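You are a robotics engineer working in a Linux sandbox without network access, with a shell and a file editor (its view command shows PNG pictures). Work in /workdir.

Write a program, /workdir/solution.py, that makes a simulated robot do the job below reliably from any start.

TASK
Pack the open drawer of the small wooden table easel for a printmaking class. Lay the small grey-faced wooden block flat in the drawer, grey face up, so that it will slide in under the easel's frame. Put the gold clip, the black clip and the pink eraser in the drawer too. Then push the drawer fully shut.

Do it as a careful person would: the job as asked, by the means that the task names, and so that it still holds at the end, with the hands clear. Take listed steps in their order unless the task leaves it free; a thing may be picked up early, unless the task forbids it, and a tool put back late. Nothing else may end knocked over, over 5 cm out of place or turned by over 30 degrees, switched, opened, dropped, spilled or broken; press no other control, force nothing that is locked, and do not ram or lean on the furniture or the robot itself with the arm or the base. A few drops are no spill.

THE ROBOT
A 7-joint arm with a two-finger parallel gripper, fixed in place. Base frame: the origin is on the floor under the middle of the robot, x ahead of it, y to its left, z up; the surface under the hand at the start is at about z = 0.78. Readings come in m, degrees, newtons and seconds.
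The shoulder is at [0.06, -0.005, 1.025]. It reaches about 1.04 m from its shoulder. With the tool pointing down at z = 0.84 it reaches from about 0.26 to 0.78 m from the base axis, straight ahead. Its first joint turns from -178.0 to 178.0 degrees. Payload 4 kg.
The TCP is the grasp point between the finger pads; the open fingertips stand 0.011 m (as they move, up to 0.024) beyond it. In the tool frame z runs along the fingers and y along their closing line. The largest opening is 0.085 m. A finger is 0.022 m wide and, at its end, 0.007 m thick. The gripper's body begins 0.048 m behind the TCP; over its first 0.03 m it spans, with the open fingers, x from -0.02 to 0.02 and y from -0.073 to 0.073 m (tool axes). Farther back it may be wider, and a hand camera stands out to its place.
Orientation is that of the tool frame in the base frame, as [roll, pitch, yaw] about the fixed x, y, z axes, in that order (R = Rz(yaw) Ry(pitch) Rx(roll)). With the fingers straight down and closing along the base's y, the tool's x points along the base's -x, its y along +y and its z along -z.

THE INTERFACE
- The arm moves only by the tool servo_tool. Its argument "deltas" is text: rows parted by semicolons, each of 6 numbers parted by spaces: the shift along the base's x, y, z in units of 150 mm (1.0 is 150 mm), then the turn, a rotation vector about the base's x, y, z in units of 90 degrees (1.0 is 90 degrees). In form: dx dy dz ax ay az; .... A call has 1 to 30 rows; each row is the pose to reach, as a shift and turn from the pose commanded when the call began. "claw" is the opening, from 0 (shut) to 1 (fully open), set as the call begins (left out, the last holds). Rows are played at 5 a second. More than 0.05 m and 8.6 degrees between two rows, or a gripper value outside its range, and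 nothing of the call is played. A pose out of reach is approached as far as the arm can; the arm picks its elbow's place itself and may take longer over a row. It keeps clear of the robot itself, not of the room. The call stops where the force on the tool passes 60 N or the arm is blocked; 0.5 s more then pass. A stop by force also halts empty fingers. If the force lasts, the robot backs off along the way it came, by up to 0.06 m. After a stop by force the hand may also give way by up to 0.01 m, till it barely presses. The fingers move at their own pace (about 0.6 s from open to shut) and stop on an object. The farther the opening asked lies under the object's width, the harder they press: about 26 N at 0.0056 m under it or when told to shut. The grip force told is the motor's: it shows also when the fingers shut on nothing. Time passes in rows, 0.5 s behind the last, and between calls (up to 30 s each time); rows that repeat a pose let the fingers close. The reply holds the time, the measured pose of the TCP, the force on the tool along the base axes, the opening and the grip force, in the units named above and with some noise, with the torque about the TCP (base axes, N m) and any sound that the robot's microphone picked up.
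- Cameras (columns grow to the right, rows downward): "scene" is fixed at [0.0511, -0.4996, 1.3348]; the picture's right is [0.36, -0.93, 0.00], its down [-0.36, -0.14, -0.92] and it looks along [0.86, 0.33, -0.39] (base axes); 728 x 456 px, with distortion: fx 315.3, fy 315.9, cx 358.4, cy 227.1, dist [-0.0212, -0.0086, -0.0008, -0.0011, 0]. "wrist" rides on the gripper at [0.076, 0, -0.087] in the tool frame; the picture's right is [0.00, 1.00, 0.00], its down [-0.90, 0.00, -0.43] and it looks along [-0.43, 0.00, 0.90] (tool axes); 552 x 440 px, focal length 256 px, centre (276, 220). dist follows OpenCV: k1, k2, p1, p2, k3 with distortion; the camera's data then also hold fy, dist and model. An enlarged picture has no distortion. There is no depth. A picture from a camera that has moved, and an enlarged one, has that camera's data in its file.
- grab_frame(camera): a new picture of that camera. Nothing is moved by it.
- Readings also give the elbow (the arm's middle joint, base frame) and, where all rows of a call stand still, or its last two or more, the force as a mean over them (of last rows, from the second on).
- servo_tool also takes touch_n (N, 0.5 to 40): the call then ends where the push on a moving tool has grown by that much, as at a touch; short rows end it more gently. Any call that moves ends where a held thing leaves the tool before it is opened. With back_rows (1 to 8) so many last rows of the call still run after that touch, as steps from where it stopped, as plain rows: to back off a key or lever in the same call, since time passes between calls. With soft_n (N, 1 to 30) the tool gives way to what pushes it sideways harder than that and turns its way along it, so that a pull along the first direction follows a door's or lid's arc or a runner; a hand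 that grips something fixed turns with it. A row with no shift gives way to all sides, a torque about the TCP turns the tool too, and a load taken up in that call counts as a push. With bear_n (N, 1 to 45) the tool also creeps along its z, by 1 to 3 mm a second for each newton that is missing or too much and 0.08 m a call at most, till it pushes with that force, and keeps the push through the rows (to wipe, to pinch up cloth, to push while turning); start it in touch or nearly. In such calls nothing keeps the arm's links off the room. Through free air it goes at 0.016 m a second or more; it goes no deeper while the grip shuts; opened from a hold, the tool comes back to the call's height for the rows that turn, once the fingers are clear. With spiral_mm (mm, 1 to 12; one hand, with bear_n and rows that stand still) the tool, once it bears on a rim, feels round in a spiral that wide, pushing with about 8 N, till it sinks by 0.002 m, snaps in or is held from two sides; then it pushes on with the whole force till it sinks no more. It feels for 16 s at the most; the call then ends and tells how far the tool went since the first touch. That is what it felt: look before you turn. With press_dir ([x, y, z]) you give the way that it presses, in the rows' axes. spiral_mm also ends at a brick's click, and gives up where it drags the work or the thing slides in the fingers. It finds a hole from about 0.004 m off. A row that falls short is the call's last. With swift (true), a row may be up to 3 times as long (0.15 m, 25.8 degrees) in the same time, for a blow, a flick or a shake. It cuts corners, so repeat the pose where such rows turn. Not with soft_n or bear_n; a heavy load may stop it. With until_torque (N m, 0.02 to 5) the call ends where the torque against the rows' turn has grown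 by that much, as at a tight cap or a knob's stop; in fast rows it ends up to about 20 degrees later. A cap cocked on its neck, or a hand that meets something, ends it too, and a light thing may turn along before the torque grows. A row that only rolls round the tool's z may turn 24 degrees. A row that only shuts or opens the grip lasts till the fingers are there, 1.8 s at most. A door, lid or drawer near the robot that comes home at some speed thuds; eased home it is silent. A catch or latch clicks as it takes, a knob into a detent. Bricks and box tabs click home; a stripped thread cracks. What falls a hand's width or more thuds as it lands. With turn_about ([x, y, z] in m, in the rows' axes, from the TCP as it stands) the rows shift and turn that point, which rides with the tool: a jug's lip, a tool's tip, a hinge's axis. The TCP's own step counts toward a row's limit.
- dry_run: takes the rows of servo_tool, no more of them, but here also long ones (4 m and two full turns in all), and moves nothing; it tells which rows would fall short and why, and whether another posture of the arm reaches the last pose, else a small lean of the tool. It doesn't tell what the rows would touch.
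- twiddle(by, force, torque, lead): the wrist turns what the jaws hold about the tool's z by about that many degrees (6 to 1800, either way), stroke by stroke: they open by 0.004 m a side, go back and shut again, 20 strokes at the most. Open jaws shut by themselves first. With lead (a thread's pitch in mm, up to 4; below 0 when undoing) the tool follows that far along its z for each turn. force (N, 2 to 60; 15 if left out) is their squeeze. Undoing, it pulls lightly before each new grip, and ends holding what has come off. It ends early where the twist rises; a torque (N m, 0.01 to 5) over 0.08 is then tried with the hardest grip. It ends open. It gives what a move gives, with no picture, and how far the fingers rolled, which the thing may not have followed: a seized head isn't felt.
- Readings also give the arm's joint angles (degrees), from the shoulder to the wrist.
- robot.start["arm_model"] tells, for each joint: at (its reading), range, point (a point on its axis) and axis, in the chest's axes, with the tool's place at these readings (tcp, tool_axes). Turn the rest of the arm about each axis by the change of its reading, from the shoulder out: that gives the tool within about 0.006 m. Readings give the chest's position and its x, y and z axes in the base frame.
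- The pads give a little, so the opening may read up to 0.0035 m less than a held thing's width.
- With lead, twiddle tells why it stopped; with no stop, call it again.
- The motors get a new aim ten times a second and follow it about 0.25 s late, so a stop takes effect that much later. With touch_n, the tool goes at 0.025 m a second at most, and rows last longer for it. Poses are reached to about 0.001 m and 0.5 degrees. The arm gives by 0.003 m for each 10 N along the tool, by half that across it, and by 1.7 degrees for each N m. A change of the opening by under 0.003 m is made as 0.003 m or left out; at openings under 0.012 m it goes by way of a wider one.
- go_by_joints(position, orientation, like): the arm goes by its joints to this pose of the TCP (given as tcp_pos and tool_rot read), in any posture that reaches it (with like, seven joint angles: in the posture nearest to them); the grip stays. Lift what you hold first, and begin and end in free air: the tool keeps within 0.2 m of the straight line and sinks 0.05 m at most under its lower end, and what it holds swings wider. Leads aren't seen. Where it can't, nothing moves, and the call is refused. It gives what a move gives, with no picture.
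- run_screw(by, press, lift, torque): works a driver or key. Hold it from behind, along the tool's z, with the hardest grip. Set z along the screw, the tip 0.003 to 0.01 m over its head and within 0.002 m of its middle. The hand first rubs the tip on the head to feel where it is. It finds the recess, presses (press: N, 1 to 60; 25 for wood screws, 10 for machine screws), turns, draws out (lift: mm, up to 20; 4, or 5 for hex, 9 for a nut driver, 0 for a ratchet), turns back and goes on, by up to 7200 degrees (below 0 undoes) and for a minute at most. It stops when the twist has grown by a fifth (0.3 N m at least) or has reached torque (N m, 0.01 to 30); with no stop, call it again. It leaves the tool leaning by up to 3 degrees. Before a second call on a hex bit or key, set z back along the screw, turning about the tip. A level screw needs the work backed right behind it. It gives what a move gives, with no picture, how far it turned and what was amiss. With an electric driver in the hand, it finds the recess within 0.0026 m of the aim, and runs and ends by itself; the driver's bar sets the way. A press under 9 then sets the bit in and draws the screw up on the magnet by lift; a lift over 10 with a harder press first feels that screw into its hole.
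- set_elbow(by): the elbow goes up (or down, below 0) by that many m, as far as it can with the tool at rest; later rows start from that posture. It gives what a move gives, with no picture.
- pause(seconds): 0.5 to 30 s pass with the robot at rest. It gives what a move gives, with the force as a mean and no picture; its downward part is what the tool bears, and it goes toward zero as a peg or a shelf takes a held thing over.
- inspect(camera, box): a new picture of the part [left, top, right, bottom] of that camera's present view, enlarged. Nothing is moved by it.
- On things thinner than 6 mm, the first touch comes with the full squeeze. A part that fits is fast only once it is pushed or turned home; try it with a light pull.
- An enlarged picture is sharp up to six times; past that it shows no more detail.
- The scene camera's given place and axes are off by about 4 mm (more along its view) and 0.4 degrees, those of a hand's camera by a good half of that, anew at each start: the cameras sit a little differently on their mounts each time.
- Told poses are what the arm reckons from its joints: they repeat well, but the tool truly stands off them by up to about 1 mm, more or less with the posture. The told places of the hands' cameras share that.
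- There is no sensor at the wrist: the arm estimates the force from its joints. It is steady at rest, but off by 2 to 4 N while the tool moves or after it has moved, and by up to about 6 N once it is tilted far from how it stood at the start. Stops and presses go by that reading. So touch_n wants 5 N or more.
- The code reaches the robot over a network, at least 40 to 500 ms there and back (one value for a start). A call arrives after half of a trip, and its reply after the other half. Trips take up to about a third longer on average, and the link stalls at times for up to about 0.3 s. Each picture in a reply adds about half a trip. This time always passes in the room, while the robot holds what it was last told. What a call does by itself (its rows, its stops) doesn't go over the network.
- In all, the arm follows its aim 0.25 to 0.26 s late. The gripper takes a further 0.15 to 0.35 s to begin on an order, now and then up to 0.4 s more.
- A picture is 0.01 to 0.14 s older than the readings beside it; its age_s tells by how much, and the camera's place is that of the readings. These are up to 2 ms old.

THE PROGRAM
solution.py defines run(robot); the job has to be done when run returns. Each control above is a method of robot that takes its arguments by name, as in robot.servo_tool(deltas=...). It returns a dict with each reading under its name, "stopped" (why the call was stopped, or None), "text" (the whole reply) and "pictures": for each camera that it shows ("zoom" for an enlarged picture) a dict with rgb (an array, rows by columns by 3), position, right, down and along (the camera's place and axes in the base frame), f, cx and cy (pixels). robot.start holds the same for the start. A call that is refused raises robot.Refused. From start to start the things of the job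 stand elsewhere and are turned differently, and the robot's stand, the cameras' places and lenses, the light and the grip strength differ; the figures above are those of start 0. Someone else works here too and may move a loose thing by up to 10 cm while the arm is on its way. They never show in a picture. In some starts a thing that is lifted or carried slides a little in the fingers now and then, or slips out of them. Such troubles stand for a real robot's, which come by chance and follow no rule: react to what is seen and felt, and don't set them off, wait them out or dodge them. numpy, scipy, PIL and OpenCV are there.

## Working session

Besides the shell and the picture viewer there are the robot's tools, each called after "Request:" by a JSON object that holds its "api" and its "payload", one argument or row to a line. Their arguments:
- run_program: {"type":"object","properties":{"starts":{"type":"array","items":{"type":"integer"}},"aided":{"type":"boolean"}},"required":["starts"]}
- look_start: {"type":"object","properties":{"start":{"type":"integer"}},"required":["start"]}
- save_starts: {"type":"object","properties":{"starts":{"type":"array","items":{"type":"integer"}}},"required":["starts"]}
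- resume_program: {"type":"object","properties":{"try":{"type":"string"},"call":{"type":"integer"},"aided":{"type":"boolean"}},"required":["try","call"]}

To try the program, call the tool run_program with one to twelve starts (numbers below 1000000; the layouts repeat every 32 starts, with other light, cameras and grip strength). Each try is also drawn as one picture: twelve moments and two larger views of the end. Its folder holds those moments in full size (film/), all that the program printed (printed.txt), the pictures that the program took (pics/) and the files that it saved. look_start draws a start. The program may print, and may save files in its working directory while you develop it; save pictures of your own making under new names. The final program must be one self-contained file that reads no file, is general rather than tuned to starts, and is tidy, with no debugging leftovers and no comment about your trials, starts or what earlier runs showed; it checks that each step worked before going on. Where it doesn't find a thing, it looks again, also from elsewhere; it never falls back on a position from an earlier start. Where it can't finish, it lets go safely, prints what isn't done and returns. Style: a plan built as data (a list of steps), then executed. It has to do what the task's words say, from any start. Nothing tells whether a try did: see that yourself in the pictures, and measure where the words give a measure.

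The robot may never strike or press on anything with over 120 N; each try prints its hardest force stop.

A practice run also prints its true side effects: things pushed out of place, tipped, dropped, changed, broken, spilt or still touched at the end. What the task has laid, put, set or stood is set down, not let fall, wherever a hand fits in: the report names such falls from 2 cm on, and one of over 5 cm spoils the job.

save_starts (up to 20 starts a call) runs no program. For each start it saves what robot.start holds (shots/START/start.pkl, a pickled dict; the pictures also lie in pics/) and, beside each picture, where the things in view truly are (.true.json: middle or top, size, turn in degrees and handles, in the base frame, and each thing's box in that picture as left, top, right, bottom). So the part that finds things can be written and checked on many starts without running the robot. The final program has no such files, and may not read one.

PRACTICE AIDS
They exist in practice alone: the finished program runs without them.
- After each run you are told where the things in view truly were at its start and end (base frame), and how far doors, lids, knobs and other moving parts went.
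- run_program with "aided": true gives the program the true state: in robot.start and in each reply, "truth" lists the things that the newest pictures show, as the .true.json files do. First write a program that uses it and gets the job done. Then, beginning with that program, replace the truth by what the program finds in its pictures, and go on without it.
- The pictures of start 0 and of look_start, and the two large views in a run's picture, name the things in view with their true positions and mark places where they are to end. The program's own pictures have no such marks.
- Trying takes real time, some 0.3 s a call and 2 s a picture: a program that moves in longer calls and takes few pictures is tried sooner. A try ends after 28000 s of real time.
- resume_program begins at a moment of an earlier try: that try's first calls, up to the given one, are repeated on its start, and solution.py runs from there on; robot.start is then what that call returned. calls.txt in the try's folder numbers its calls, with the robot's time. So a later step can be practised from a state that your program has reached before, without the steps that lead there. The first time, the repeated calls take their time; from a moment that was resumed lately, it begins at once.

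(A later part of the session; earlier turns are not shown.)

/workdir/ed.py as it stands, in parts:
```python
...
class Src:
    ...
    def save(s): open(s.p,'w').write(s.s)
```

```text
truly, at the end (base frame, m): lino block middle [0.922, -0.016, 0.8], turned 0.0 degrees; table easel drawer compartment top [0.915, -0.015, 0.791], turned -90.0 degrees; drawing board clip middle [0.907, 0.057, 0.796], turned 90.0 degrees; drawing board clip middle [0.878, -0.087, 0.796], turned -90.0 degrees; eraser middle [0.859, -0.015, 0.797], turned -90.0 degrees; table easel drawer middle [0.919, -0.015, 0.802], slid to 0.0 (shut 0.0, open 0.12); board clip jaw middle [0.872, -0.087, 0.801], turned to -0.0 degrees (shut 0.0, open 28.0); table easel middle [0.914, -0.015, 0.99], turned -90.0 degrees; round brush middle [0.783, 0.231, 0.859], turned 168.0 degrees; canvas panel middle [0.899, -0.003, 1.041], turned -90.0 degrees; sketchbook middle [0.709, -0.288, 0.818], turned -101.0 degrees; art book middle [0.704, -0.286, 0.803], turned -103.0 degrees; round brush middle [0.793, 0.239, 0.855], turned 159.0 degrees; brush cup middle [0.805, 0.22, 0.826], turned 180.0 degrees; sketchbook middle [0.707, -0.286, 0.786], turned -101.0 degrees; board clip jaw middle [0.913, 0.057, 0.801], turned to -0.0 degrees (shut 0.0, open 28.0)
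truly, parts that move: table easel drawer slides from 0 (shut) to 120 (open) mm: 110 at the start, -0 to 110 on the way, 0 at the end; desk second upper drawer slides from 0 (shut) to 336 (open) mm: 0 at the start, 0 to 0 on the way, 0 at the end; board clip jaw turns from 0 (shut) to 28 (open) degrees: -0 at the start, -0 to -0 on the way, -0 at the end; desk first upper drawer slides from 0 (shut) to 336 (open) mm: 0 at the start, 0 to 0 on the way, 0 at the end; desk first lower drawer slides from 0 (shut) to 336 (open) mm: 0 at the start, 0 to 0 on the way, 0 at the end; board clip jaw turns from 0 (shut) to 28 (open) degrees: -0 at the start, -0 to -0 on the way, -0 at the end; board clip jaw turns from 0 (shut) to 28 (open) degrees: -0 at the start, -0 to -0 on the way, -0 at the end; board clip jaw turns from 0 (shut) to 28 (open) degrees: -0 at the start, -0 to -0 on the way, -0 at the end
Done: get the arm and the camera ready
Done: find the things
Done: measure the drawer
Done: lay the block flat in the drawer
The fingers did not get a proper hold of the gold clip; trying again
Done: put the gold clip in the drawer
Done: put the black clip in the drawer
Done: put the eraser in the drawer
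Done: check that everything is in the drawer
Done: push the drawer shut

start 331: the program ran to its end; ended at 344 s after 158 calls; force stops 0; side effects: none; picture: runs/023_start331/film.png
truly, at the start (base frame, m): lino block middle [0.531, 0.078, 0.789], turned -59.0 degrees; table easel drawer compartment top [0.855, 0.035, 0.791], turned -90.0 degrees; drawing board clip middle [0.451, 0.466, 0.785], turned -42.0 degrees; drawing board clip middle [0.453, 0.185, 0.785], turned 81.0 degrees; eraser middle [0.518, -0.217, 0.786], turned 152.0 degrees; table easel drawer middle [0.859, 0.035, 0.802], slid to 0.11 (shut 0.0, open 0.12); board clip jaw middle [0.447, 0.462, 0.791], turned to -0.0 degrees (shut 0.0, open 28.0); board clip jaw middle [0.459, 0.184, 0.791], turned to -0.0 degrees (shut 0.0, open 28.0); desk first upper drawer middle [0.486, 0.44, 0.717], slid to 0.0 (shut 0.0, open 0.336)
truly, at the end (base frame, m): lino block middle [0.974, 0.034, 0.8], turned -180.0 degrees; table easel drawer compartment top [0.965, 0.035, 0.791], turned -90.0 degrees; drawing board clip middle [0.929, 0.106, 0.796], turned -90.0 degrees; drawing board clip middle [0.929, -0.037, 0.796], turned -90.0 degrees; eraser middle [0.909, 0.035, 0.797], turned 90.0 degrees; table easel drawer middle [0.969, 0.035, 0.802], slid to 0.0 (shut 0.0, open 0.12); round brush middle [0.832, 0.261, 0.861], turned 145.0 degrees; round brush middle [0.85, 0.246, 0.855], turned -179.0 degrees; board clip jaw middle [0.923, -0.037, 0.801], turned to -0.0 degrees (shut 0.0, open 28.0); board clip jaw middle [0.922, 0.106, 0.801], turned to -0.0 degrees (shut 0.0, open 28.0); round brush middle [0.843, 0.252, 0.852], turned -169.0 degrees; table easel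 middle [0.964, 0.035, 0.99], turned -90.0 degrees; canvas panel middle [0.949, 0.047, 1.041], turned -90.0 degrees; round brush middle [0.833, 0.281, 0.859], turned 167.0 degrees; sketchbook middle [0.759, -0.238, 0.818], turned -101.0 degrees; art book middle [0.754, -0.236, 0.803], turned -103.0 degrees
truly, parts that move: table easel drawer slides from 0 (shut) to 120 (open) mm: 110 at the start, -0 to 110 on the way, 0 at the end; board clip jaw turns from 0 (shut) to 28 (open) degrees: -0 at the start, -0 to -0 on the way, -0 at the end; board clip jaw turns from 0 (shut) to 28 (open) degrees: -0 at the start, -0 to -0 on the way, -0 at the end; desk first upper drawer slides from 0 (shut) to 336 (open) mm: 0 at the start, 0 to 0 on the way, 0 at the end; board clip jaw turns from 0 (shut) to 28 (open) degrees: -0 at the start, -0 to -0 on the way, -0 at the end; board clip jaw turns from 0 (shut) to 28 (open) degrees: -0 at the start, -0 to -0 on the way, -0 at the end; board clip jaw turns from 0 (shut) to 28 (open) degrees: -0 at the start, -0 to -0 on the way, -0 at the end; board clip jaw turns from 0 (shut) to 28 (open) degrees: -0 at the start, -0 to -0 on the way, -0 at the end
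Done: get the arm and the camera ready
Done: find the things
Done: measure the drawer
Done: lay the block flat in the drawer
Done: put the gold clip in the drawer
The black clip slipped out of the fingers; trying again
The black clip has slid in the fingers; trying again
Done: put the black clip in the drawer
Done: put the eraser in the drawer
Done: check that everything is in the drawer
Done: push the drawer shut

start 334: the program ran to its end; ended at 441 s after 215 calls; force stops 0; side effects: none; picture: runs/023_start334/film.png
truly, at the start (base frame, m): lino block middle [0.43, 0.082, 0.789], turned 118.0 degrees; table easel drawer compartment top [0.855, 0.035, 0.791], turned -90.0 degrees; drawing board clip middle [0.351, 0.719, 0.785], turned 7.0 degrees; drawing board clip middle [0.363, 0.431, 0.785], turned 94.0 degrees; eraser middle [0.577, -0.436, 0.786], turned -140.0 degrees; table easel drawer middle [0.859, 0.035, 0.802], slid to 0.11 (shut 0.0, open 0.12); round brush middle [0.832, 0.261, 0.861], turned 145.0 degrees; round brush middle [0.833, 0.281, 0.859], turned 168.0 degrees; round brush middle [0.844, 0.252, 0.852], turned -169.0 degrees; round brush middle [0.85, 0.245, 0.855], turned -179.0 degrees; round brush middle [0.843, 0.289, 0.855], turned 160.0 degrees; round brush middle [0.857, 0.29, 0.851], turned 169.0 degrees; board clip jaw middle [0.37, 0.432, 0.791], turned to -0.0 degrees (shut 0.0, open 28.0); round brush middle [0.873, 0.257, 0.854], turned 162.0 degrees; round brush middle [0.872, 0.288, 0.861], turned 153.0 degrees; round brush middle [0.878, 0.271, 0.858], turned 133.0 degrees
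truly, at the end (base frame, m): lino block middle [0.972, 0.035, 0.8], turned 0.0 degrees; table easel drawer compartment top [0.965, 0.035, 0.791], turned -90.0 degrees; drawing board clip middle [0.93, -0.037, 0.796], turned -90.0 degrees; eraser middle [0.907, 0.035, 0.797], turned -90.0 degrees; table easel drawer middle [0.969, 0.035, 0.802], slid to 0.0 (shut 0.0, open 0.12); round brush middle [0.832, 0.261, 0.861], turned 145.0 degrees; round brush middle [0.85, 0.245, 0.855], turned -179.0 degrees; board clip jaw middle [0.922, 0.107, 0.801], turned to -0.0 degrees (shut 0.0, open 28.0); round brush middle [0.843, 0.252, 0.852], turned -169.0 degrees; board clip jaw middle [0.924, -0.037, 0.801], turned to -0.0 degrees (shut 0.0, open 28.0); table easel middle [0.965, 0.035, 0.99], turned -90.0 degrees; round brush middle [0.833, 0.281, 0.859], turned 168.0 degrees; canvas panel middle [0.949, 0.047, 1.041], turned -90.0 degrees; sketchbook middle [0.759, -0.238, 0.818], turned -101.0 degrees; round brush middle [0.873, 0.257, 0.854], turned 162.0 degrees; art book middle [0.754, -0.236, 0.803], turned -103.0 degrees
truly, parts that move: table easel drawer slides from 0 (shut) to 120 (open) mm: 110 at the start, -0 to 110 on the way, 0 at the end; board clip jaw turns from 0 (shut) to 28 (open) degrees: -0 at the start, -0 to -0 on the way, -0 at the end; board clip jaw turns from 0 (shut) to 28 (open) degrees: -0 at the start, -0 to -0 on the way, -0 at the end; desk first upper drawer slides from 0 (shut) to 336 (open) mm: 0 at the start, 0 to 0 on the way, 0 at the end; board clip jaw turns from 0 (shut) to 28 (open) degrees: -0 at the start, -0 to -0 on the way, -0 at the end; desk first lower drawer slides from 0 (shut) to 336 (open) mm: 0 at the start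, 0 to 0 on the way, 0 at the end; desk second upper drawer slides from 0 (shut) to 336 (open) mm: 0 at the start, 0 to 0 on the way, 0 at the end; desk second lower drawer slides from 0 (shut) to 336 (open) mm: 0 at the start, 0 to 0 on the way, 0 at the end
Done: get the arm and the camera ready
Done: find the things
Done: measure the drawer
The block slipped out of the fingers; trying again
The block slipped out of the fingers; trying again
Done: lay the block flat in the drawer
Done: put the gold clip in the drawer
The black clip slipped out of the fingers; trying again
The black clip slipped out of the fingers; trying again
The black clip slipped out of the fingers; trying again
Done: put the black clip in the drawer
Done: put the eraser in the drawer
Done: check that everything is in the drawer
Done: push the drawer shut

start 343: the program ran to its end; ended at 331 s after 160 calls; force stops 0; side effects: none; picture: runs/023_start343/film.png
truly, at the start (base frame, m): lino block middle [0.447, -0.038, 0.789], turned 173.0 degrees; table easel drawer compartment top [0.805, -0.015, 0.791], turned -90.0 degrees; drawing board clip middle [0.591, 0.551, 0.785], turned 61.0 degrees; drawing board clip middle [0.492, 0.485, 0.785], turned -76.0 degrees; eraser middle [0.456, -0.166, 0.786], turned -176.0 degrees; table easel drawer middle [0.809, -0.015, 0.802], slid to 0.11 (shut 0.0, open 0.12); desk second upper drawer middle [0.435, -0.318, 0.717], slid to 0.0 (shut 0.0, open 0.336); sketchbook middle [0.709, -0.288, 0.818], turned -101.0 degrees; art book middle [0.704, -0.286, 0.803], turned -103.0 degrees; sketchbook middle [0.707, -0.285, 0.786], turned -101.0 degrees; desk second lower drawer middle [0.435, -0.318, 0.652], slid to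 0.0 (shut 0.0, open 0.336); pochade box clasp middle [0.797, -0.451, 0.845], turned to -0.0 degrees (shut 0.0, open 90.0)
truly, at the end (base frame, m): lino block middle [0.924, -0.015, 0.8], turned 0.0 degrees; table easel drawer compartment top [0.915, -0.015, 0.791], turned -90.0 degrees; drawing board clip middle [0.904, 0.057, 0.796], turned 90.0 degrees; drawing board clip middle [0.879, -0.087, 0.796], turned -90.0 degrees; eraser middle [0.856, -0.015, 0.797], turned 90.0 degrees; table easel drawer middle [0.919, -0.015, 0.802], slid to 0.0 (shut 0.0, open 0.12); round brush middle [0.8, 0.196, 0.855], turned -179.0 degrees; round brush middle [0.782, 0.211, 0.861], turned 145.0 degrees; board clip jaw middle [0.872, -0.087, 0.801], turned to -0.0 degrees (shut 0.0, open 28.0); round brush middle [0.793, 0.202, 0.852], turned -169.0 degrees; table easel middle [0.914, -0.015, 0.99], turned -90.0 degrees; round brush middle [0.783, 0.231, 0.859], turned 168.0 degrees; canvas panel middle [0.899, -0.003, 1.041], turned -90.0 degrees; sketchbook middle [0.709, -0.288, 0.818], turned -101.0 degrees; round brush middle [0.822, 0.207, 0.854], turned 162.0 degrees; art book middle [0.704, -0.286, 0.803], turned -103.0 degrees
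truly, parts that move: table easel drawer slides from 0 (shut) to 120 (open) mm: 110 at the start, -0 to 110 on the way, 0 at the end; desk second upper drawer slides from 0 (shut) to 336 (open) mm: 0 at the start, 0 to 0 on the way, 0 at the end; desk second lower drawer slides from 0 (shut) to 336 (open) mm: 0 at the start, 0 to 0 on the way, 0 at the end; pochade box clasp turns from 0 (shut) to 90 (open) degrees: -0 at the start, -0 to -0 on the way, -0 at the end; board clip jaw turns from 0 (shut) to 28 (open) degrees: -0 at the start, -0 to -0 on the way, -0 at the end; board clip jaw turns from 0 (shut) to 28 (open) degrees: -0 at the start, -0 to -0 on the way, -0 at the end; desk first upper drawer slides from 0 (shut) to 336 (open) mm: 0 at the start, 0 to 0 on the way, 0 at the end; desk first lower drawer slides from 0 (shut) to 336 (open) mm: 0 at the start, 0 to 0 on the way, 0 at the end
Done: get the arm and the camera ready
Done: find the things
Done: measure the drawer
Done: lay the block flat in the drawer
The gold clip slipped out of the fingers; trying again
The gold clip slipped out of the fingers; trying again
Done: put the gold clip in the drawer
Done: put the black clip in the drawer
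Done: put the eraser in the drawer
Done: check that everything is in the drawer
Done: push the drawer shut

start 350: the program ran to its end; ended at 298 s after 135 calls; force stops 0; side effects: none; picture: runs/023_start350/film.png
truly, at the start (base frame, m): lino block middle [0.572, -0.02, 0.789], turned -22.0 degrees; table easel drawer compartment top [0.805, -0.015, 0.791], turned -90.0 degrees; drawing board clip middle [0.502, 0.626, 0.785], turned -31.0 degrees; drawing board clip middle [0.495, 0.472, 0.785], turned -84.0 degrees; eraser middle [0.442, -0.465, 0.786], turned 89.0 degrees; table easel drawer middle [0.809, -0.015, 0.802], slid to 0.11 (shut 0.0, open 0.12); sketchbook middle [0.709, -0.288, 0.818], turned -101.0 degrees; art book middle [0.704, -0.286, 0.803], turned -103.0 degrees; desk second upper drawer middle [0.435, -0.318, 0.717], slid to 0.0 (shut 0.0, open 0.336)
truly, at the end (base frame, m): lino block middle [0.921, -0.015, 0.8], turned 0.0 degrees; table easel drawer compartment top [0.915, -0.015, 0.791], turned -90.0 degrees; drawing board clip middle [0.881, 0.057, 0.796], turned -90.0 degrees; drawing board clip middle [0.879, -0.087, 0.796], turned -90.0 degrees; eraser middle [0.854, -0.015, 0.797], turned 90.0 degrees; table easel drawer middle [0.919, -0.015, 0.802], slid to 0.0 (shut 0.0, open 0.12); round brush middle [0.8, 0.196, 0.855], turned -179.0 degrees; round brush middle [0.782, 0.211, 0.861], turned 145.0 degrees; round brush middle [0.793, 0.202, 0.852], turned -169.0 degrees; board clip jaw middle [0.873, -0.087, 0.801], turned to -0.0 degrees (shut 0.0, open 28.0); board clip jaw middle [0.874, 0.057, 0.801], turned to -0.0 degrees (shut 0.0, open 28.0); table easel middle [0.914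, -0.015, 0.99], turned -90.0 degrees; round brush middle [0.783, 0.231, 0.859], turned 168.0 degrees; canvas panel middle [0.899, -0.003, 1.041], turned -90.0 degrees; round brush middle [0.823, 0.207, 0.854], turned 162.0 degrees; sketchbook middle [0.709, -0.288, 0.818], turned -101.0 degrees
truly, parts that move: table easel drawer slides from 0 (shut) to 120 (open) mm: 110 at the start, -0 to 110 on the way, 0 at the end; desk second upper drawer slides from 0 (shut) to 336 (open) mm: 0 at the start, 0 to 0 on the way, 0 at the end; board clip jaw turns from 0 (shut) to 28 (open) degrees: -0 at the start, -0 to -0 on the way, -0 at the end; board clip jaw turns from 0 (shut) to 28 (open) degrees: -0 at the start, -0 to -0 on the way, -0 at the end; desk first upper drawer slides from 0 (shut) to 336 (open) mm: 0 at the start, 0 to 0 on the way, 0 at the end; desk first lower drawer slides from 0 (shut) to 336 (open) mm: 0 at the start, 0 to 0 on the way, 0 at the end; board clip jaw turns from 0 (shut) to 28 (open) degrees: -0 at the start, -0 to -0 on the way, -0 at the end; desk second lower drawer slides from 0 (shut) to 336 (open) mm: 0 at the start, 0 to 0 on the way, 0 at the end
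Done: get the arm and the camera ready
Done: find the things
Done: measure the drawer
Done: lay the block flat in the drawer
Done: put the gold clip in the drawer
Done: put the black clip in the drawer
The eraser slipped out of the fingers; trying again
Done: put the eraser in the drawer
Done: check that everything is in the drawer
Done: push the drawer shut
```

```bash
cd /workdir && python3 -c "
import glob
from PIL import Image, ImageDraw
runs=sorted(glob.glob('runs/023_*'))
W,H=380,330
im=Image.new('RGB',(W*4,H*3))
for k,r in enumerate(runs):
    ps=sorted(glob.glob(r+'/pics/*_wrist.png'))
    a=Image.open(ps[-2]).convert('RGB').crop((86,90,466,280)); b=Image.open(ps[-1]).convert('RGB').crop((86,170,466,310))
    t=Image.new('RGB',(W,H)); t.paste(a,(0,0)); t.paste(b,(0,190))
    ImageDraw.Draw(t).text((5,5),r.split('start')[1],fill=(255,0,0))
    im.paste(t,((k%4)*W,(k//4)*H))
im.save('v/m.png')
"; for p in "slipped out" "has slid" "proper hold" "not where" "hard to see" "Stopped"; do echo "$p: $(cat runs/023_*/printed.txt | grep -c "$p") in $(grep -l "$p" runs/023_*/printed.txt | wc -l)"; done; cmp solution.py runs/023_start350/solution.py && echo identical
```

```text
slipped out: 17 in 7
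has slid: 2 in 2
proper hold: 2 in 2
not where: 3 in 3
hard to see: 0 in 0
Stopped: 0 in 0
identical
```

View /workdir/v/m.png

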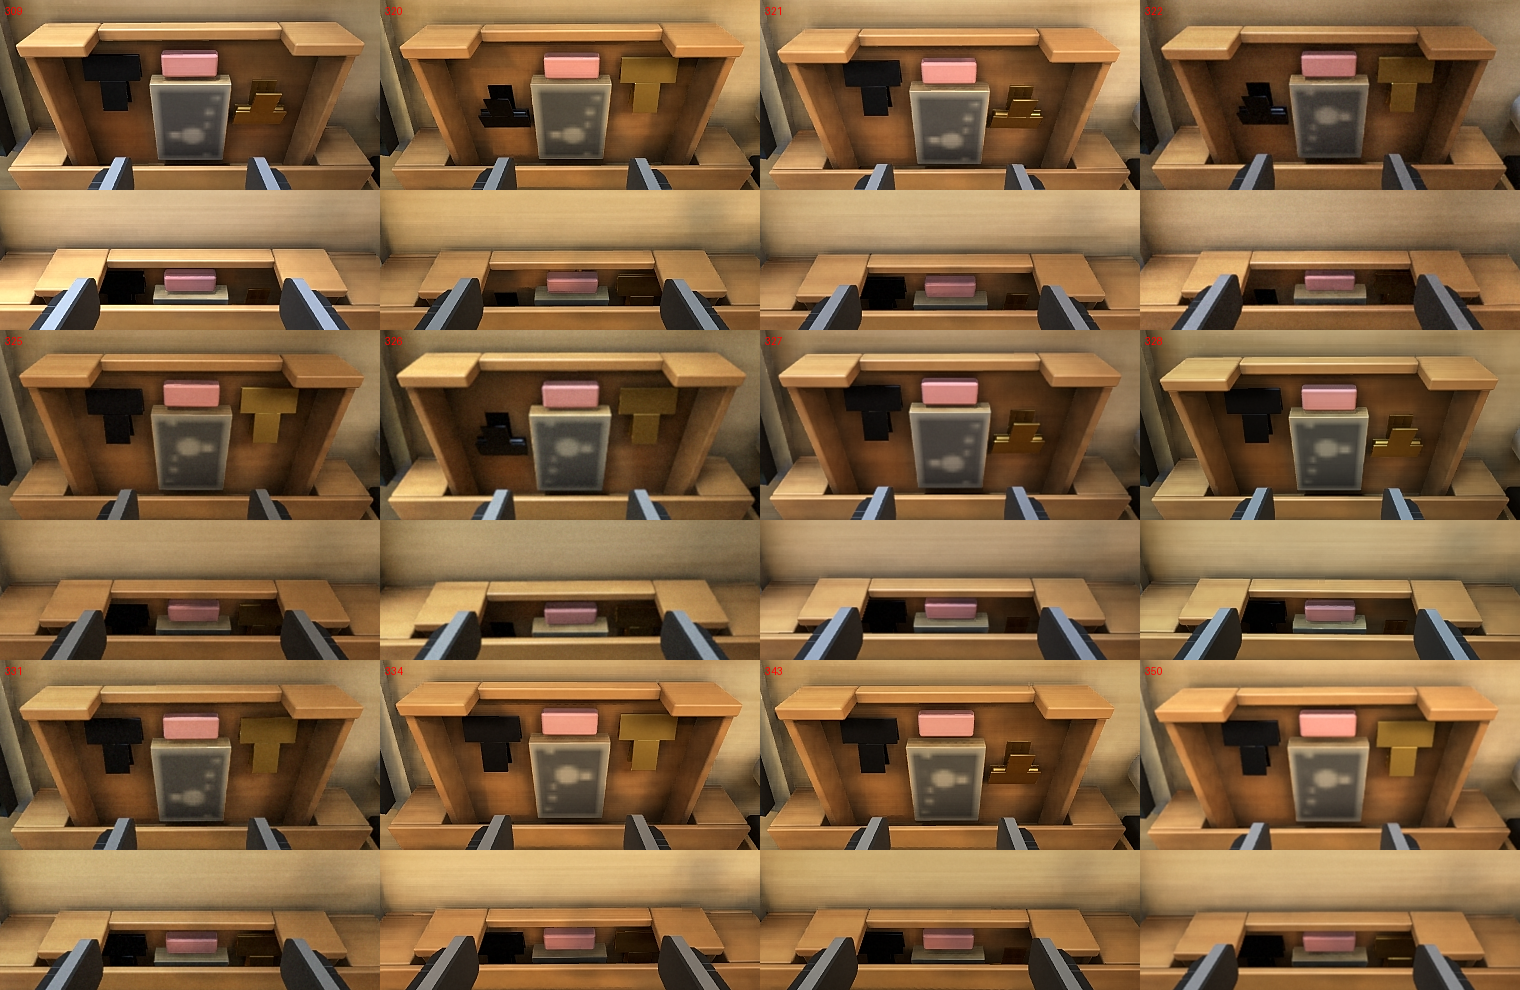

